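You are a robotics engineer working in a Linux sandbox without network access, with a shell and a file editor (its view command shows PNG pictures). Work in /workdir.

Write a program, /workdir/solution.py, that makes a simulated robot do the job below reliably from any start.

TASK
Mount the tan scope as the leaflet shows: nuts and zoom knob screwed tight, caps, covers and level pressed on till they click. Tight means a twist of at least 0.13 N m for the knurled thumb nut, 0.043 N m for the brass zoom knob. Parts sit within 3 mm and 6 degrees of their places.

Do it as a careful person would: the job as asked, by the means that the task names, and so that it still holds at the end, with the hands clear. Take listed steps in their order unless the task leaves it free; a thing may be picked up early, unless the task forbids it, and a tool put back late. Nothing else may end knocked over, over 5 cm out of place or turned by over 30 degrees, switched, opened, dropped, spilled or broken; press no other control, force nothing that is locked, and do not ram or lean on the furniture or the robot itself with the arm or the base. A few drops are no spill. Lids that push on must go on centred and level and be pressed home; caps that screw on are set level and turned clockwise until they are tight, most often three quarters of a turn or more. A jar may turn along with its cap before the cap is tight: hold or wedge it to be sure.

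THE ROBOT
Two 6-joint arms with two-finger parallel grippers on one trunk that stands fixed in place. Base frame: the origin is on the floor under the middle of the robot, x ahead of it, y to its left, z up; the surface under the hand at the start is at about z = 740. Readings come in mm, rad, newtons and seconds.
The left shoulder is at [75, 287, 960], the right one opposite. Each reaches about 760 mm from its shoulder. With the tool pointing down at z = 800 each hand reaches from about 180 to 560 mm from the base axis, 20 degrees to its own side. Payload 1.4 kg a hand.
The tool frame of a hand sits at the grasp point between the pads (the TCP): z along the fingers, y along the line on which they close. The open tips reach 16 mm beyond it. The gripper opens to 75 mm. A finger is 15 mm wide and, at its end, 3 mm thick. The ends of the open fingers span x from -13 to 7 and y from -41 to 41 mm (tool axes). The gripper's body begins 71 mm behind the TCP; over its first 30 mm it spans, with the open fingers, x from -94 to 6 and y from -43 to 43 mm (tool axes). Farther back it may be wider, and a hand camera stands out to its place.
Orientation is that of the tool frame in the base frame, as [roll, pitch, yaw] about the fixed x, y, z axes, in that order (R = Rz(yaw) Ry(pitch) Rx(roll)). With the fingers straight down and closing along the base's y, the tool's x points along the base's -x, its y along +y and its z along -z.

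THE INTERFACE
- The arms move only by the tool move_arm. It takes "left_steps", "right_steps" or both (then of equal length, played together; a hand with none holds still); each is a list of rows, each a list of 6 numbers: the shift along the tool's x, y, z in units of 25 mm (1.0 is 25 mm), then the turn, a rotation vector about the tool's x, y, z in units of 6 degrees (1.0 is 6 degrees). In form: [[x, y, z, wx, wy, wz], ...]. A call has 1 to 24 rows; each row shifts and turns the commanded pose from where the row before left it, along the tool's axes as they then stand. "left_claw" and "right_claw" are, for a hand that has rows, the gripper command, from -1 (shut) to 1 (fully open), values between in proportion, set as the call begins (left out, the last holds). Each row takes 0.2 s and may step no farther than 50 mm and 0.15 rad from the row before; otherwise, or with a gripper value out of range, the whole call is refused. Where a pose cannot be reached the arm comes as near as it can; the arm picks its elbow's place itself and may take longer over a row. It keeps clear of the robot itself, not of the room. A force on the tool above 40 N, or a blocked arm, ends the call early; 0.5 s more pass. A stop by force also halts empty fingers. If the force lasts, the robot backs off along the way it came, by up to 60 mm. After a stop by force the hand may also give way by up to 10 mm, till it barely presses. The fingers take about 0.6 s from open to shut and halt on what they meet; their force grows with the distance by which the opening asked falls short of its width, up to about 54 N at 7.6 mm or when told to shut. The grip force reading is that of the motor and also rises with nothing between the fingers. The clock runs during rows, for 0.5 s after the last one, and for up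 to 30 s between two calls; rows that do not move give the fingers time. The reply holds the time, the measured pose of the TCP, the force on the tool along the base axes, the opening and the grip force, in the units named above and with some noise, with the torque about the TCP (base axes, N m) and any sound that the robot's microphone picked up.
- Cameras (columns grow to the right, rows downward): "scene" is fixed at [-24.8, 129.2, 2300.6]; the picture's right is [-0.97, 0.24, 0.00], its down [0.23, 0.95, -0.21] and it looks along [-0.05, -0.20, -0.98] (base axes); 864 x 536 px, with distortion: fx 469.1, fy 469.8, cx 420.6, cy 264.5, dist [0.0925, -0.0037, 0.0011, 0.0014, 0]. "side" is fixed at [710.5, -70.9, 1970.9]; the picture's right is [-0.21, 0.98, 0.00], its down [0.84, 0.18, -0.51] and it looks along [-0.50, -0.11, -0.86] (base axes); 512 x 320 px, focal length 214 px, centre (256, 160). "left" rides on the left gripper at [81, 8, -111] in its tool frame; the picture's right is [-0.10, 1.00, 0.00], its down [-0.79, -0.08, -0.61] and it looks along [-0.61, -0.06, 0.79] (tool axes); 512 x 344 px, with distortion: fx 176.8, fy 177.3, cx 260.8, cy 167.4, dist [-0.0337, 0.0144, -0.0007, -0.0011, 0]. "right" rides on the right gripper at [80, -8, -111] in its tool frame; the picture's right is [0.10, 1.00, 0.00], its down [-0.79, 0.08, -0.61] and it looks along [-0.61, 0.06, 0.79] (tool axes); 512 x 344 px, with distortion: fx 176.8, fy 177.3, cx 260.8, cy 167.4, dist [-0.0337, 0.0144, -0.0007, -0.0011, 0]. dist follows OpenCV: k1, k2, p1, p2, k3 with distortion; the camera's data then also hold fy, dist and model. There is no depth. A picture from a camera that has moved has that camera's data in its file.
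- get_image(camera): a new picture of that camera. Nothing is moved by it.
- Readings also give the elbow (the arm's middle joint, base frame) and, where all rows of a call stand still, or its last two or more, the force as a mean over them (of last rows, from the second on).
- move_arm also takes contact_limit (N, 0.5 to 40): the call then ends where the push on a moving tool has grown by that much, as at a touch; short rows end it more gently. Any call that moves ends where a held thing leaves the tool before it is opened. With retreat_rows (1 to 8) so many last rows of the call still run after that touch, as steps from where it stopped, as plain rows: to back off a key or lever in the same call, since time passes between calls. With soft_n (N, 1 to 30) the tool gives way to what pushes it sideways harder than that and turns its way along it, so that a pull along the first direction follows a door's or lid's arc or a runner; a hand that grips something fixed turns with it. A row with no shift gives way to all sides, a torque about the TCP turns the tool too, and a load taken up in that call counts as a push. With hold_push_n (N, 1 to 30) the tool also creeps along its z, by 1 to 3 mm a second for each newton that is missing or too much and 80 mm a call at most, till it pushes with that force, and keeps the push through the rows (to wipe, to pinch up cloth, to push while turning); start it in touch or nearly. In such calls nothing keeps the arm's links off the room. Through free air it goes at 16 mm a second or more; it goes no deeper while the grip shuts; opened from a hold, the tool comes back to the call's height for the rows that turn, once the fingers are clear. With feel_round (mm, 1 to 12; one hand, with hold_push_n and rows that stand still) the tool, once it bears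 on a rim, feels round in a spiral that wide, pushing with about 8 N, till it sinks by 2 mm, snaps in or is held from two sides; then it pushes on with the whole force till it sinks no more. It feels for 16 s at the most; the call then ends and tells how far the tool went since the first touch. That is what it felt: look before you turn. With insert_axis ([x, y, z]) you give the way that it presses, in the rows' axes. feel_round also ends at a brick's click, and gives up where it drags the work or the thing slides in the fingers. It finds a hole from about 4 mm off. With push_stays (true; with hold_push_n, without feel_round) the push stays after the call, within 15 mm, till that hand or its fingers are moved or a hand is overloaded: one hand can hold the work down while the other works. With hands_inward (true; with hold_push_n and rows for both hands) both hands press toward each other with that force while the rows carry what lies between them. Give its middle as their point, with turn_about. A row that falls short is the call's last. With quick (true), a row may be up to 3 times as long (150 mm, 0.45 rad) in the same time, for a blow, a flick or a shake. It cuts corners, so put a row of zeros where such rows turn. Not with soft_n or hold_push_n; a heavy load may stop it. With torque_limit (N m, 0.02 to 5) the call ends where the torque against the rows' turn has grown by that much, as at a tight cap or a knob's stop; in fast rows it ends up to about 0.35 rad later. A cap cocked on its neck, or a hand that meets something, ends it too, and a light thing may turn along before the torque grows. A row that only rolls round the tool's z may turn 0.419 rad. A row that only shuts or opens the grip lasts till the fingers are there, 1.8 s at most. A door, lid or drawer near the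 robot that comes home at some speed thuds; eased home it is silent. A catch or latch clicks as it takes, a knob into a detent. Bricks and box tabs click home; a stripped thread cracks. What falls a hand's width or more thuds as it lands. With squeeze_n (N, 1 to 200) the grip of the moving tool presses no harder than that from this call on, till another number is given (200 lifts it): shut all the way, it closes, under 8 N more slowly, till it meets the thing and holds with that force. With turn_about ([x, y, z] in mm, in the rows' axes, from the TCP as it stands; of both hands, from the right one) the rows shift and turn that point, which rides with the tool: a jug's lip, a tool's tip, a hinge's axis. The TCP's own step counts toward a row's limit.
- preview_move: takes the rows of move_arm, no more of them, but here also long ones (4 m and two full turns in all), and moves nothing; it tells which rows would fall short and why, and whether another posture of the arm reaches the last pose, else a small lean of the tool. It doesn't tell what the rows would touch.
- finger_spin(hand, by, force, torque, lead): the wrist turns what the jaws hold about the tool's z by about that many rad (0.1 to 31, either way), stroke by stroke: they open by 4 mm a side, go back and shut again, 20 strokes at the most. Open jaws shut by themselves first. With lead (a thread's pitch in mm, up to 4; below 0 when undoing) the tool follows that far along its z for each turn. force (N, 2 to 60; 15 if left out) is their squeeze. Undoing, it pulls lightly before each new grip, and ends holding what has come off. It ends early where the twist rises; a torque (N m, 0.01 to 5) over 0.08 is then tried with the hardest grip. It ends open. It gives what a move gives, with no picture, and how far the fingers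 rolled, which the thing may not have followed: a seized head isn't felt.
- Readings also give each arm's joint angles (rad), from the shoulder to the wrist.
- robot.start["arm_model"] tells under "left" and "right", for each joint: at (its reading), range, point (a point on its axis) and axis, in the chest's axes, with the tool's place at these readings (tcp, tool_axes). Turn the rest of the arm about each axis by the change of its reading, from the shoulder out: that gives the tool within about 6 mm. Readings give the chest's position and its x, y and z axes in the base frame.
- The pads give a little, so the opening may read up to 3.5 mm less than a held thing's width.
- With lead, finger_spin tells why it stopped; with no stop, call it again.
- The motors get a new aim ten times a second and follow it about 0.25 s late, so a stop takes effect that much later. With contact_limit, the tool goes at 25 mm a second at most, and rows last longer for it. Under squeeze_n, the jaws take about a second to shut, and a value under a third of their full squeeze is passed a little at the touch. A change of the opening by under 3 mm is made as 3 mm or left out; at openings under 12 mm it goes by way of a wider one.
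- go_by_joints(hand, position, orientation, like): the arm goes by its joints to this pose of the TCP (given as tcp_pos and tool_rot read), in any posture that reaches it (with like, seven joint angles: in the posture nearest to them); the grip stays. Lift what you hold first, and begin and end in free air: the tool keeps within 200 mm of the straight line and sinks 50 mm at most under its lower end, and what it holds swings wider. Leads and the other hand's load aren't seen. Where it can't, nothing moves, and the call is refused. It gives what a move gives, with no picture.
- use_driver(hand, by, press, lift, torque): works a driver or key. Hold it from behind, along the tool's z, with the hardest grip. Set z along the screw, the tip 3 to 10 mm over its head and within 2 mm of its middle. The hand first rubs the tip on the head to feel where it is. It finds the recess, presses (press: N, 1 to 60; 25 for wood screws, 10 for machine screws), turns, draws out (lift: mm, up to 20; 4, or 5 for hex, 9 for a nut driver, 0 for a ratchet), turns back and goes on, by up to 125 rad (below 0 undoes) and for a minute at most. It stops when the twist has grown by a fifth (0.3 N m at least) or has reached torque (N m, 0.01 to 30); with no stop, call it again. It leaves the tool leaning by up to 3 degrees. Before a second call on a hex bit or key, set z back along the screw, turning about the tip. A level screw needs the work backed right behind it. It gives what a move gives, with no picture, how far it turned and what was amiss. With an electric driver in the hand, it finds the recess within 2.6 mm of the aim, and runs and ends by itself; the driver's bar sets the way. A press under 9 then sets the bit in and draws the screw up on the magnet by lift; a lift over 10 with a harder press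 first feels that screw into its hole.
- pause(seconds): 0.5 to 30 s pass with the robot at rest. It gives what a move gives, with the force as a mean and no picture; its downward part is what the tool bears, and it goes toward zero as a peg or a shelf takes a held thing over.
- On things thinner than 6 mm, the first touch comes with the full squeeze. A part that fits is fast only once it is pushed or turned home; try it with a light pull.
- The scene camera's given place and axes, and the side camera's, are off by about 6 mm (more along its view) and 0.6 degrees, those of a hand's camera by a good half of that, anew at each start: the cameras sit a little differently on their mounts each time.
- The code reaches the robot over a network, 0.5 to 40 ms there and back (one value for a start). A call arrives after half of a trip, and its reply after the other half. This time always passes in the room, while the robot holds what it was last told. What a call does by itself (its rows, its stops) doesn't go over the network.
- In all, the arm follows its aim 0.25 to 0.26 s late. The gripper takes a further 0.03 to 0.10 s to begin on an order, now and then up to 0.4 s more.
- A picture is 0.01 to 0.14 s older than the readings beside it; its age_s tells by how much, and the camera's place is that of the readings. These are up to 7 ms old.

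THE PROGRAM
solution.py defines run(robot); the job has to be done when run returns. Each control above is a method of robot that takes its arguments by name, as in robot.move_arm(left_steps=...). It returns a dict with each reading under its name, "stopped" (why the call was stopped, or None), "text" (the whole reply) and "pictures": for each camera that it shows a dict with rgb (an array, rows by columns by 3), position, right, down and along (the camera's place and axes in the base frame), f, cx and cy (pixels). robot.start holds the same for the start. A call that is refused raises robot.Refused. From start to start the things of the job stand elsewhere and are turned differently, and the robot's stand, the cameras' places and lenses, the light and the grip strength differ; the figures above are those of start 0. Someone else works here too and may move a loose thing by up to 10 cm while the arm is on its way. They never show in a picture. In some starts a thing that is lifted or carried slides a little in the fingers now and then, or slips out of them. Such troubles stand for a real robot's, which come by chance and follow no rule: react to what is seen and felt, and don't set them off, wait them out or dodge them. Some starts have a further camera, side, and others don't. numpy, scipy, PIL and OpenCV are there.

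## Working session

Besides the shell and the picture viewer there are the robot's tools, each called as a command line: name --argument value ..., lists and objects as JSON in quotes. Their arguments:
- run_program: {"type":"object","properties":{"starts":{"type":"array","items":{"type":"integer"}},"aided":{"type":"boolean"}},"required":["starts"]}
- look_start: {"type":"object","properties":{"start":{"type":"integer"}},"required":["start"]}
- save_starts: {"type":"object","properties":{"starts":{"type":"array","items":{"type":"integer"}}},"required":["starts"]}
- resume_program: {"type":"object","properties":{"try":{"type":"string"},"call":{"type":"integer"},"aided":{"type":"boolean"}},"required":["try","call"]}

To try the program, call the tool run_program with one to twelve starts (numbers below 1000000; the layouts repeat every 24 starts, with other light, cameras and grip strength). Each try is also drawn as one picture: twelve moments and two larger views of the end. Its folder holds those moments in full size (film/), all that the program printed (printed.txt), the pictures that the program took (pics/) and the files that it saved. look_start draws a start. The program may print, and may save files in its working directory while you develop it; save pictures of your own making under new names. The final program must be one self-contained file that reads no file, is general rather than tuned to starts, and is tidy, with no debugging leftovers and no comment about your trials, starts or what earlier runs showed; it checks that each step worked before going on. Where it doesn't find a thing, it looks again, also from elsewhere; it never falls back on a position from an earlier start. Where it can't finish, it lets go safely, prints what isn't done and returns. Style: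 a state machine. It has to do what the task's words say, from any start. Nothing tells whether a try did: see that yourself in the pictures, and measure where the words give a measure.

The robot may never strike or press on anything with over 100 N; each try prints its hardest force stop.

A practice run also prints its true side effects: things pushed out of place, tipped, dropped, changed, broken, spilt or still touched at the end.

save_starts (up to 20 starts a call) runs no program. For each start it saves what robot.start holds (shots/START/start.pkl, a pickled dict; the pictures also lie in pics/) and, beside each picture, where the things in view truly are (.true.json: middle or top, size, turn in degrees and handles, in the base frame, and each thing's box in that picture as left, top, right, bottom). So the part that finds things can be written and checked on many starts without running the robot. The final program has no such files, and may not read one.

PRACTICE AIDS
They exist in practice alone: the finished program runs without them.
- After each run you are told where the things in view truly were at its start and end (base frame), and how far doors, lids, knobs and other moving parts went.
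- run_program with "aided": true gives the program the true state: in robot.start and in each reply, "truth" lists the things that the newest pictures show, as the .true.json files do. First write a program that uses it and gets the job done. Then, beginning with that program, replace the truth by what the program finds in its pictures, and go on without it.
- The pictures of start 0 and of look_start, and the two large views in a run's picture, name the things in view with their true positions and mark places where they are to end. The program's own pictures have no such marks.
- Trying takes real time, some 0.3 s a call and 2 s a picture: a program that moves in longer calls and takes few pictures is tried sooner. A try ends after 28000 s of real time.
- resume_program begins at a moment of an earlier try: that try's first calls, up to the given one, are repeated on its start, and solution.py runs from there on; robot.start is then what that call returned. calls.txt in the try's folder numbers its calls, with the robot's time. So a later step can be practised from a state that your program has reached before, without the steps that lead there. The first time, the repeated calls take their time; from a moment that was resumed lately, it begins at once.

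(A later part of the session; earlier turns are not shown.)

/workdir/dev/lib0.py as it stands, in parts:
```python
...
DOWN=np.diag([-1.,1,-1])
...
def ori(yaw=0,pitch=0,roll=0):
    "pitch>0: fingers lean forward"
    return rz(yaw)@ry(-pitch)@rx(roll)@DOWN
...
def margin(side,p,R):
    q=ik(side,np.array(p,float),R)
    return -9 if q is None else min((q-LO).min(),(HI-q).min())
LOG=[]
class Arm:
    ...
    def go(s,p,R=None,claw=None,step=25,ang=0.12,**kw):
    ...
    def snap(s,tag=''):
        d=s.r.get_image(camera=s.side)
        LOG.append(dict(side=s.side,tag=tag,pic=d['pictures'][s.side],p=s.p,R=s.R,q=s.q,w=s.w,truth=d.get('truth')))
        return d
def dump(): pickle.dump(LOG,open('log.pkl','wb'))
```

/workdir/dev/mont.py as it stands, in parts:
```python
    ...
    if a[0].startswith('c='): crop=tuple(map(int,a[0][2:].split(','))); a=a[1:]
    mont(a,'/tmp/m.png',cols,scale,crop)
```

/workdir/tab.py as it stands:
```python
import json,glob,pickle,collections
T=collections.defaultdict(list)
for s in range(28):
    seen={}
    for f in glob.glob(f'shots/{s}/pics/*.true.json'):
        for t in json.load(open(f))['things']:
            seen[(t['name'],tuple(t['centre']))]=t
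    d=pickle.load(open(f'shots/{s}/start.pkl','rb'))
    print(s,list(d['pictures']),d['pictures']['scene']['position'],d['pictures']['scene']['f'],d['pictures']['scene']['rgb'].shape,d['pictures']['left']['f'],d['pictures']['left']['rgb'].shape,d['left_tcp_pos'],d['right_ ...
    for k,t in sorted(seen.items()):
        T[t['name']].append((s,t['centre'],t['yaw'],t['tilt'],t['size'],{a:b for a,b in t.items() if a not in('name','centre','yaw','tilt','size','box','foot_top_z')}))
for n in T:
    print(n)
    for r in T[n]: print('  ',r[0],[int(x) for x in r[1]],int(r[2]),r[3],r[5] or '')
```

```bash
cd /workdir; d=$(ls -d runs/*_start7 | tail -1); cat $d/printed.txt; ls $d
```

```text
0 leaf [640, -200, 900] 0 50 ikerr 0.0018674229581047141 [-0.9 -0.4  0.5]
1 leaf [640, -90, 900] 0 50 ikerr 0.0009431574753351324 [-0.7 -1.6  1.7]
unreach leaf [640, 10, 900] 0 50 -9
unreach leaf [700, 10, 980] 0 60 -9
2 leaf [700, -90, 980] 0 60 ikerr 0.0011437068333977063 [-0.1 -3.2 -0.5]
3 leaf [700, -200, 980] 0 60 ikerr 0.0022174026588712703 [-0.4 -2.8 -1.2]
4 jig [440, -80, 860] 0 0 ikerr 0.0010587405233171143 [-0.1 -3.7 -0.9]
5 jig [440, -80, 860] 0 20 ikerr 0.0017989456000432336 [ 0.  -2.4 -1.7]
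6 jig [400, -80, 870] 0 45 ikerr 0.0019538570532423305 [-0.5 -1.  -2.2]
7 jig [400, -130, 870] 0 45 ikerr 0.002670729033065991 [-0.5 -2.5 -0.4]
8 jig [380, -100, 870] 70 40 ikerr 0.0014913936718434773 [-0.2 -0.6  0.1]
9 jig [380, -100, 870] 90 20 ikerr 0.0023578171426135164 [-0.5 -0.2 -1.3]
10 jig [400, -80, 870] 90 0 ikerr 0.001091666668593172 [ 0.2 -0.8  0.5]
11 parts [340, -250, 840] 0 10 ikerr 0.0010050790850285873 [ 0.7 -0.4 -1.6]
12 parts [340, -330, 810] 0 10 ikerr 0.0016599742106977455 [ 0.8 -1.   1.2]
13 parts [330, -400, 810] 0 20 ikerr 0.0019412181811753193 [ 0.3 -0.6  0.4]
14 parts [400, -450, 830] 0 25 ikerr 0.0013838538706960613 [ 0.3 -0.2  1.3]
15 parts [500, -480, 820] 0 25 ikerr 0.0027711832554180305 [-0.3 -1.4  0.3]
16 parts [500, -300, 820] 0 25 ikerr 0.000990192653458788 [-1.1 -0.8 -1.2]
17 parts [520, -150, 830] 0 25 ikerr 0.001414906149419748 [-0.4 -2.8  0.8]
18 parts [490, -150, 820] 30 40 ikerr 0.0018293997074465551 [-0.2 -1.1 -1.4]
19 parts [300, -250, 840] 90 35 ikerr 0.0013381680328665713 [ 0.9 -0.5  0.1]
unreach parts [300, -260, 840] -90 35 0.011313451598669033
20 scope [530, 135, 870] 0 20 ikerr 0.0015073249085698626 [-1.6 -0.9  3.8]
21 scope [530, 220, 860] 0 35 ikerr 0.0016455216698754715 [-1.9 -2.   1.7]
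22 scope [530, 50, 860] 0 35 ikerr 0.0013923802938735075 [0.2 2.1 0. ]
23 scope [500, 135, 870] 0 50 ikerr 0.0020326257008396187 [-0.5 -2.   0.1]
24 scope [490, 220, 870] -90 35 ikerr 0.0011003980837691607 [-1.  -0.9  1.5]
25 scope [490, 120, 870] -90 0 ikerr 0.004097788880431885 [-1.3 -0.9  0.2]
26 caps [350, 200, 830] 0 20 ikerr 0.0006395053406866857 [ 0.  -0.1 -0.1]
27 caps [350, 280, 830] 0 20 ikerr 0.0015707624787632962 [-0.6 -1.3  0.9]
28 caps [320, 230, 830] -90 35 ikerr 0.003092633158183422 [-0.7  0.  -0.2]
29 caps [320, 300, 830] 80 35 ikerr 0.001005203212317396 [-0.4 -1.2  0.9]
30 jig [380, -60, 870] -70 40 ikerr 0.001597113788828347 [ 1.4 -0.6  1.4]
real 134.20154070854187
calls.txt
film
film.png
log.pkl
pics
printed.txt
solution.py
```

```bash
cd /workdir; cat > dev/show.py <<'E'
import sys,pickle,glob,cv2,numpy as np
# show.py run cols scale [c=x0,y0,x1,y1] [g=gamma] idx...
a=sys.argv[1:]; run=glob.glob('/workdir/runs/'+a[0]+'*')[0]; cols=int(a[1]); sc=float(a[2]); a=a[3:]
crop=(0,0,512,344); g=1; flip=True
while a and '=' in a[0]:
    k,v=a.pop(0).split('=')
    if k=='c': crop=tuple(map(int,v.split(',')))
    if k=='g': g=float(v)
    if k=='f': flip=int(v)
L=pickle.load(open(run+'/log.pkl','rb'))
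ims=[]
for i in a:
    c=crop
    if ':' in i:
        i,o=i.split(':'); o=list(map(int,o.split(','))); w,h=crop[2]-crop[0],crop[3]-crop[1]; c=(o[0],o[1],o[0]+w,o[1]+h)
    im=L[int(i)]['pic']['rgb'][c[1]:c[3],c[0]:c[2],::-1]
    im=(255*(im/255.)**g).astype(np.uint8)
    im=cv2.resize(im,(int((crop[2]-crop[0])*sc),int((crop[3]-crop[1])*sc)),interpolation=cv2.INTER_CUBIC)
    if flip: im=im[::-1,::-1].copy()
    cv2.putText(im,i+' '+str(L[int(i)]['tag']),(3,14),0,0.5,(0,255,255),1); ims.append(im)
while len(ims)%cols: ims.append(ims[0]*0)
cv2.imwrite('/tmp/m.png',np.vstack([np.hstack(ims[i:i+cols]) for i in range(0,len(ims),cols)]))
E
python3 dev/show.py 005 1 3 c=0,0,512,200 0 2
```

```text
(no output)
```

View /tmp/m.png

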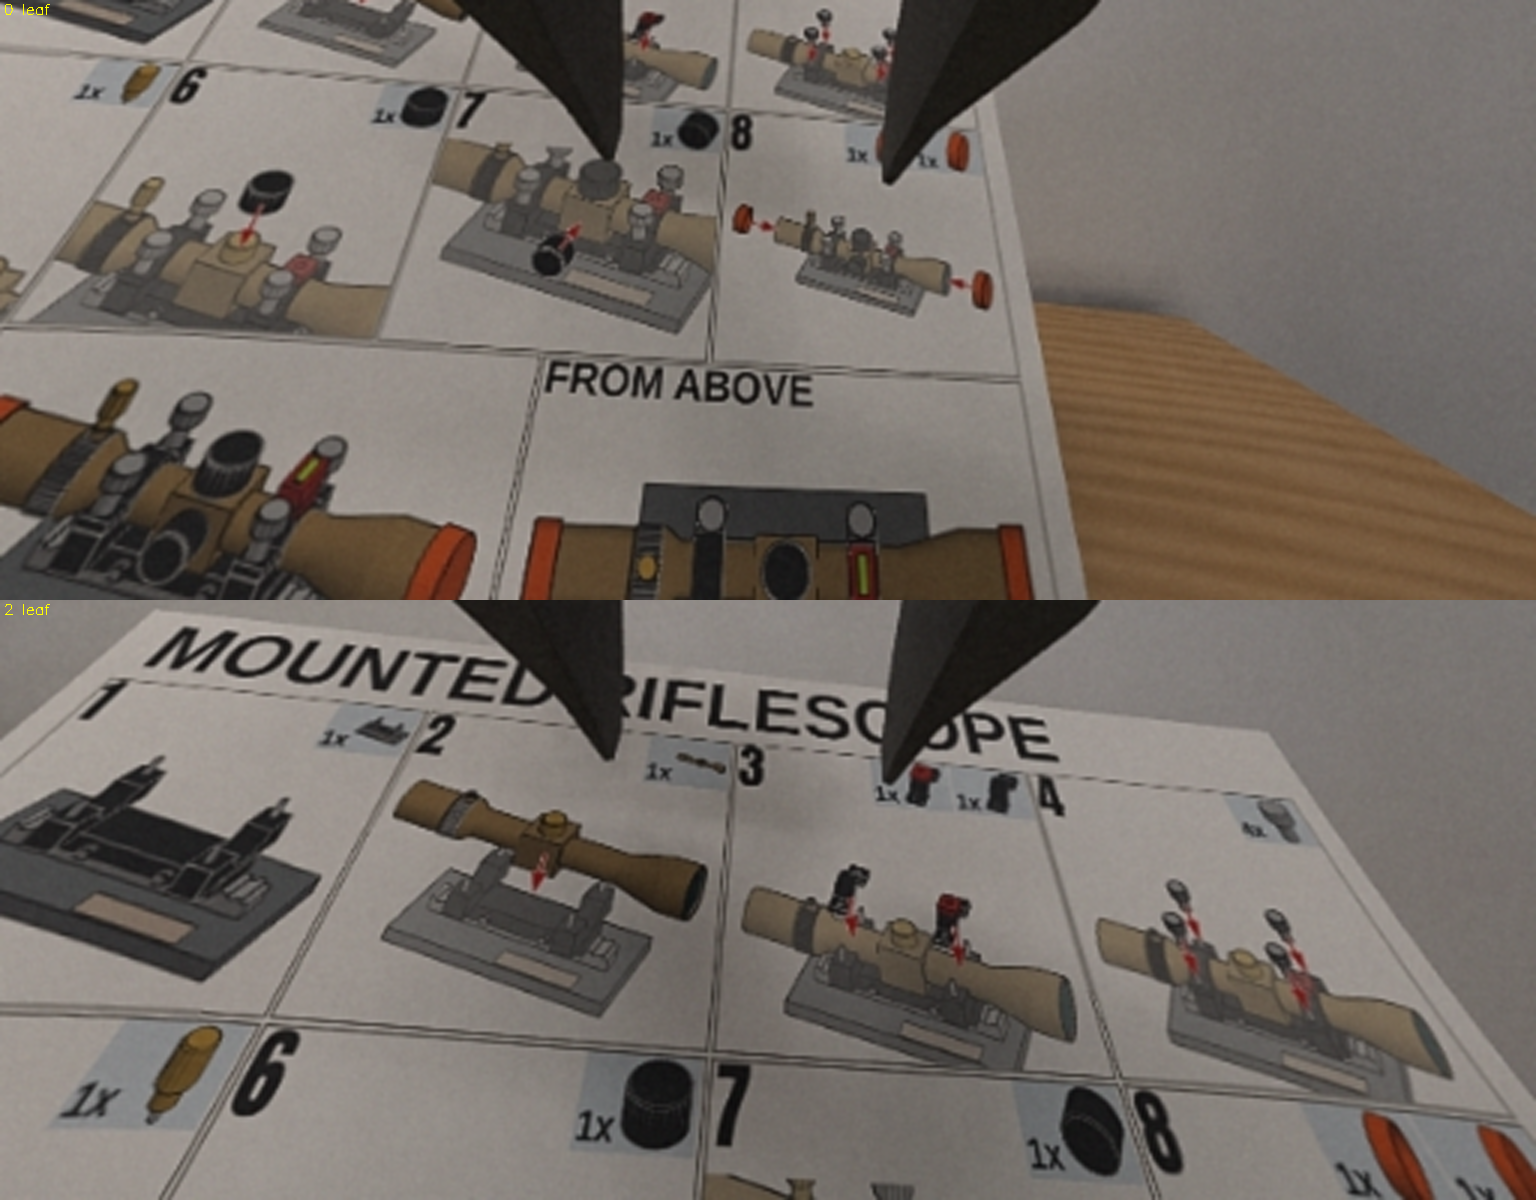

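```bash
cd /workdir; python3 dev/show.py 005 2 2.2 g=0.6 c=80,0,432,200 4 5 6 8 9 30
```

```text
(no output)
```

View /tmp/m.png

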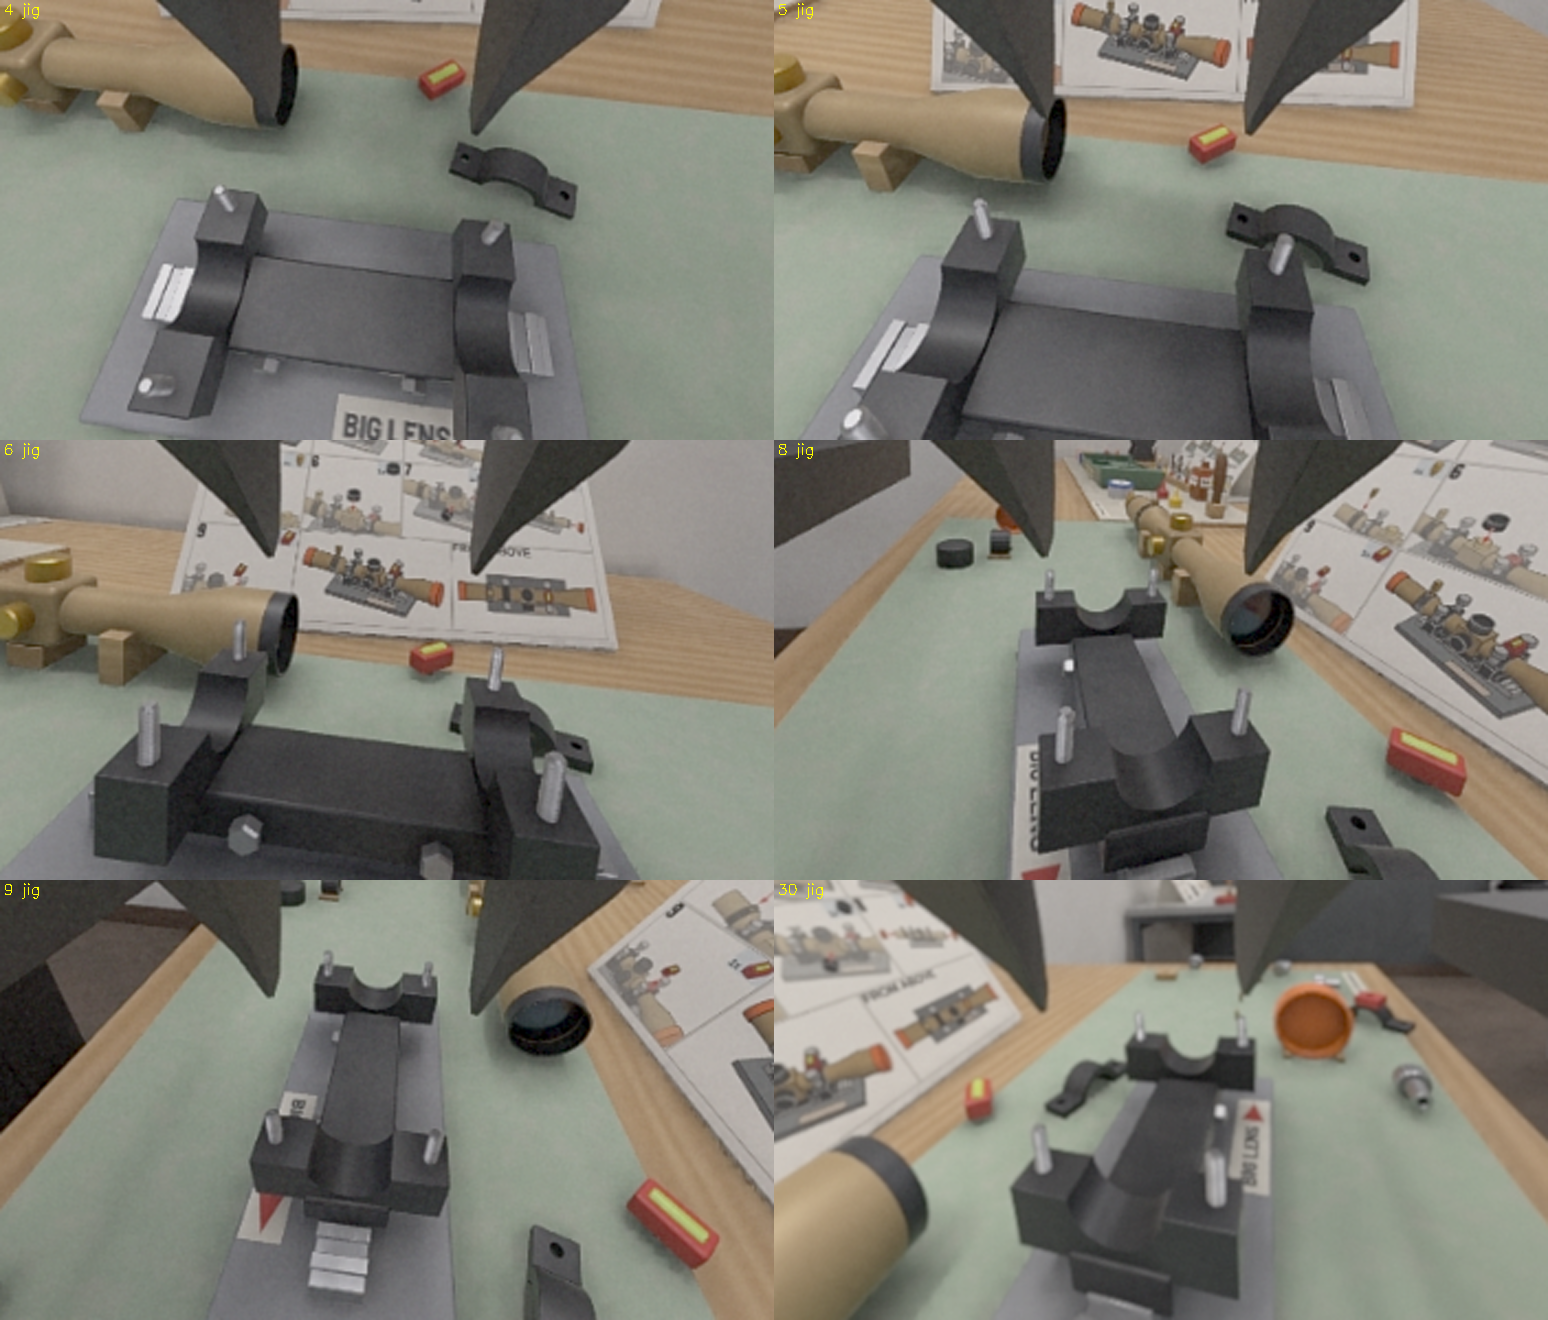

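```bash
cd /workdir; python3 dev/show.py 005 2 1.6 g=0.7 c=20,0,492,180 11 12 13 14 15 17 18 19
```

```text
(no output)
```

View /tmp/m.png

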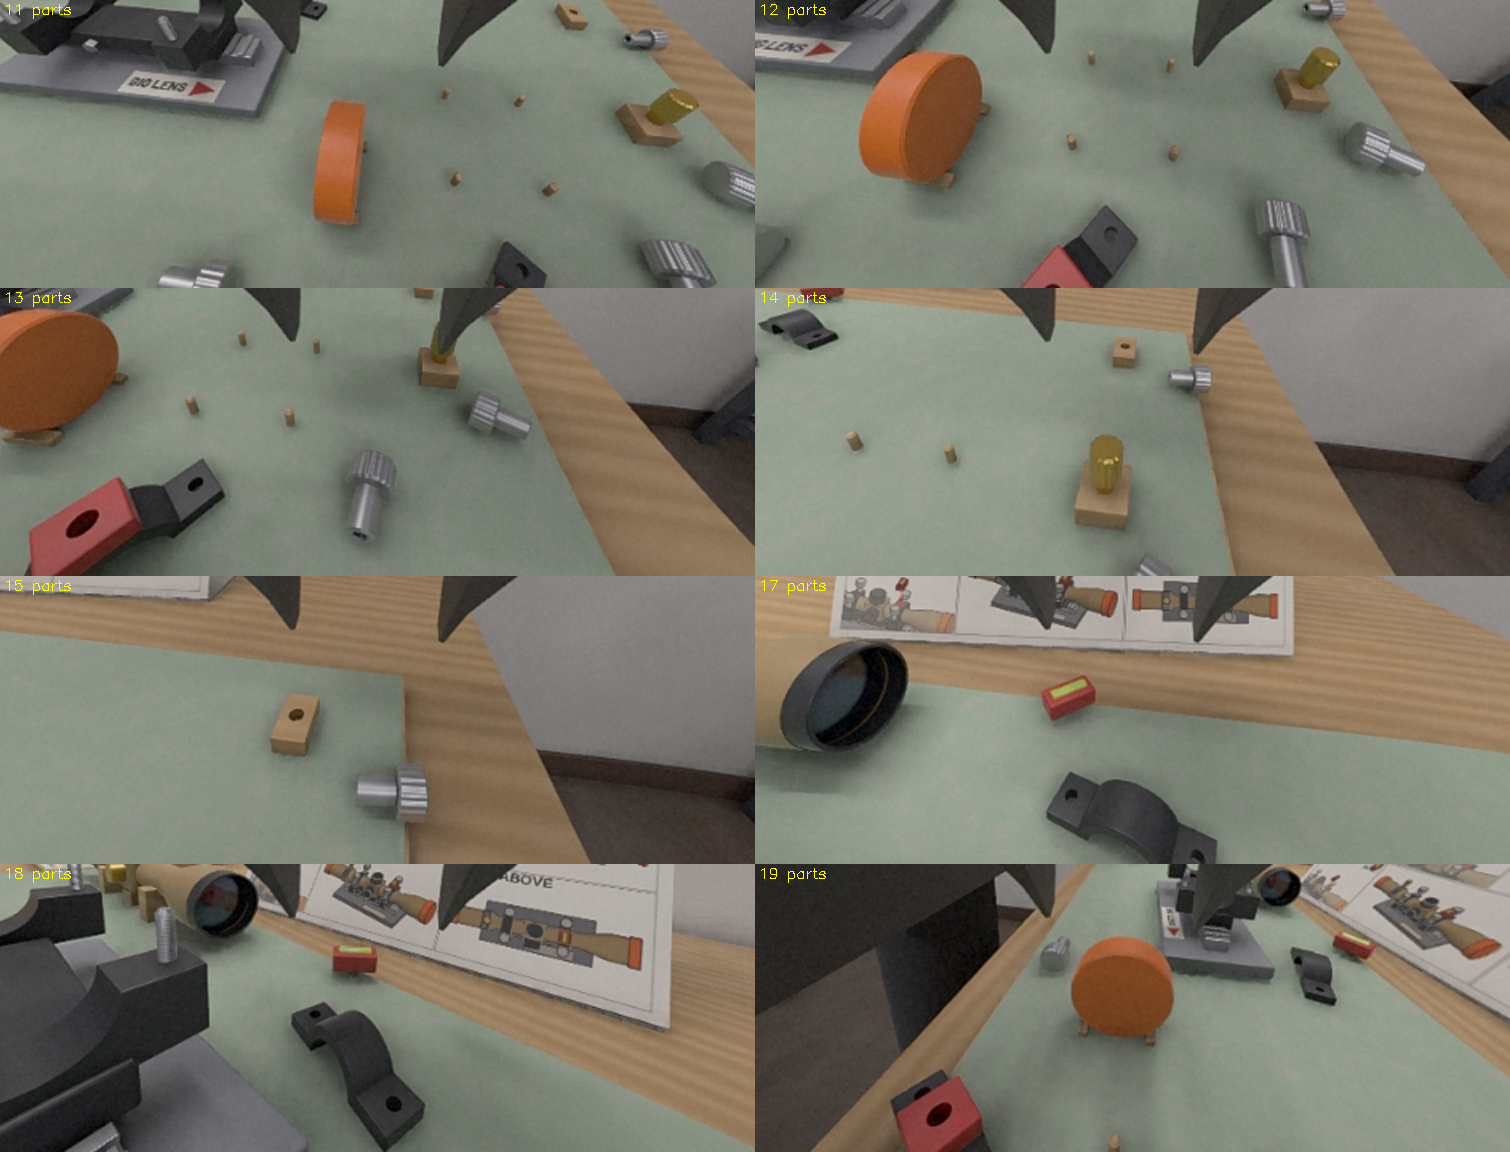

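```bash
cd /workdir; python3 dev/show.py 005 2 1.6 g=0.7 c=20,0,492,180 20 21 23 24 25 26 28 29; cp /tmp/m.png /tmp/m2.png;  python3 dev/show.py 005 2 1.6 g=0.7 c=20,0,492,180 11 12 13 14 15 17 18 19
```

```text
(no output)
```

View /tmp/m2.png

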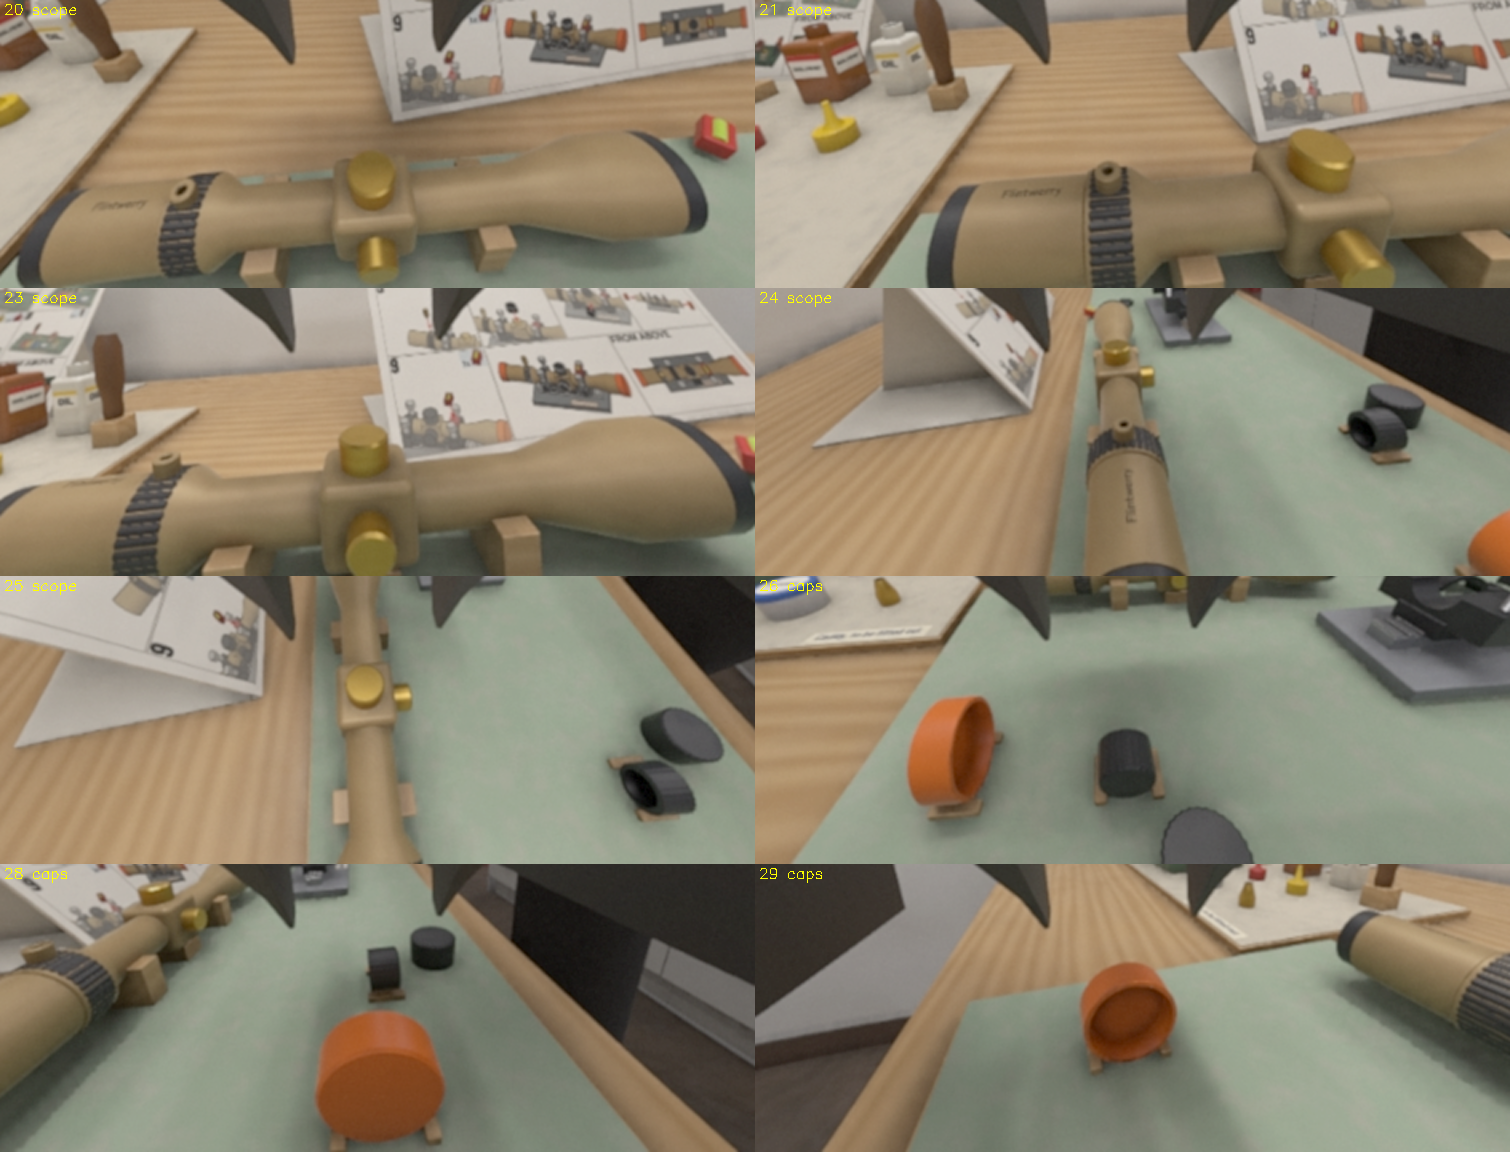

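```bash
cd /workdir
cat > dev/e3.py <<'E'
CAM=np.array([80,0,-111.]); 
def run(robot):
    L=Arm(robot,'left'); A=Arm(robot,'right')
    def both(tag):
        L.snap(tag); LOG[-1]['other']=dict(p=A.p,R=A.R,q=A.q,w=A.w)
    A.go([350,-300,950],DOWN)
    for c in (1,0.5,0,-0.5,-1):
        A.go(A.cp,claw=c);A.go(A.cp); A.snap('w')
    for c in (1,0.5,0,-0.5,-1):
        L.go(L.cp,claw=c);L.go(L.cp); L.snap('w')
    A.go(A.cp,claw=1); L.go(L.cp,claw=1)
    # left camera looks along -y at right hand
    L.go([380,150,1060],ori(-90,45)); print(margin('left',L.cp,L.cR))
    for yaw,p in ((0,[350,-60,930]),(90,[380,-50,930]),(-70,[380,-80,930]),(45,[360,-60,930])):
        R=ori(yaw,0); print(margin('right',p,R))
        A.go(p,R); A.go(p,R)
        for z in (1100,1010):
            L.go([380,100,z],ori(-90,50)); L.go(L.cp); both('y%d'%yaw)
        L.go([380,150,1060])
    dump()
E
cat dev/lib0.py dev/e3.py > solution.py
```

```text
(no output)
```

run_program --starts '[5]' --aided true

```text
start 5: the program ran to its end; ended at 62 s after 70 calls; force stops 0; side effects: none; picture: runs/006_start5/film.png
truly, at the start (base frame, mm): tan scope middle [540.0, 185.0, 789.0], turned -90.0 degrees; plain ring strap middle [558.0, -193.0, 762.0], turned -9.0 degrees; ring strap with red seat middle [299.0, -264.0, 765.0], turned -47.0 degrees; knurled thumb nut middle [492.0, -382.0, 762.0], turned 80.0 degrees; knurled thumb nut middle [491.0, -326.0, 762.0], turned 104.0 degrees; knurled thumb nut middle [564.0, -375.0, 762.0], turned -3.0 degrees; knurled thumb nut middle [529.0, -483.0, 750.0], turned -133.0 degrees; red spirit level middle [311.0, -379.0, 761.0], turned 65.0 degrees; brass zoom knob middle [410.0, -400.0, 776.0], turned -90.0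 degrees; large turret cap middle [439.0, 176.0, 762.0], turned 38.0 degrees; small turret cap middle [360.0, 251.0, 766.0], turned -90.0 degrees; big lens cover middle [356.0, -194.0, 781.0], turned 0.0 degrees; small lens cover middle [371.0, 334.0, 775.0], turned 0.0 degrees; scope mount jig middle [430.0, -30.0, 789.0], turned -90.0 degrees; green work board middle [430.0, -30.0, 761.0], turned -90.0 degrees
truly, at the end (base frame, mm): tan scope middle [540.0, 185.0, 789.0], turned -90.0 degrees; plain ring strap middle [558.0, -193.0, 762.0], turned -9.0 degrees; ring strap with red seat middle [299.0, -264.0, 765.0], turned -47.0 degrees; knurled thumb nut middle [492.0, -382.0, 762.0], turned 80.0 degrees; knurled thumb nut middle [491.0, -326.0, 762.0], turned 104.0 degrees; knurled thumb nut middle [564.0, -375.0, 762.0], turned -3.0 degrees; knurled thumb nut middle [529.0, -483.0, 750.0], turned -133.0 degrees; red spirit level middle [311.0, -379.0, 761.0], turned 65.0 degrees; brass zoom knob middle [410.0, -400.0, 776.0], turned -90.0 degrees; large turret cap middle [439.0, 176.0, 762.0], turned 38.0 degrees; small turret cap middle [360.0, 251.0, 766.0], turned -90.0 degrees; big lens cover middle [356.0, -194.0, 781.0], turned 0.0 degrees; small lens cover middle [371.0, 334.0, 775.0], turned 0.0 degrees; scope mount jig middle [430.0, -30.0, 789.0], turned -90.0 degrees; green work board middle [430.0, -30.0, 761.0], turned -90.0 degrees; scope leaflet middle [741.0, 28.0, 873.0], turned -95.0 degrees
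0.14475711205373964
0.2544222656959385
0.1910541294300223
0.31871310565991817
0.21080020240968023
```

```bash
cd /workdir; python3 dev/show.py 006 3 2 g=0.5 c=130,0,390,220 10 11 12 13 14 15 16 17 4
```

```text
(no output)
```

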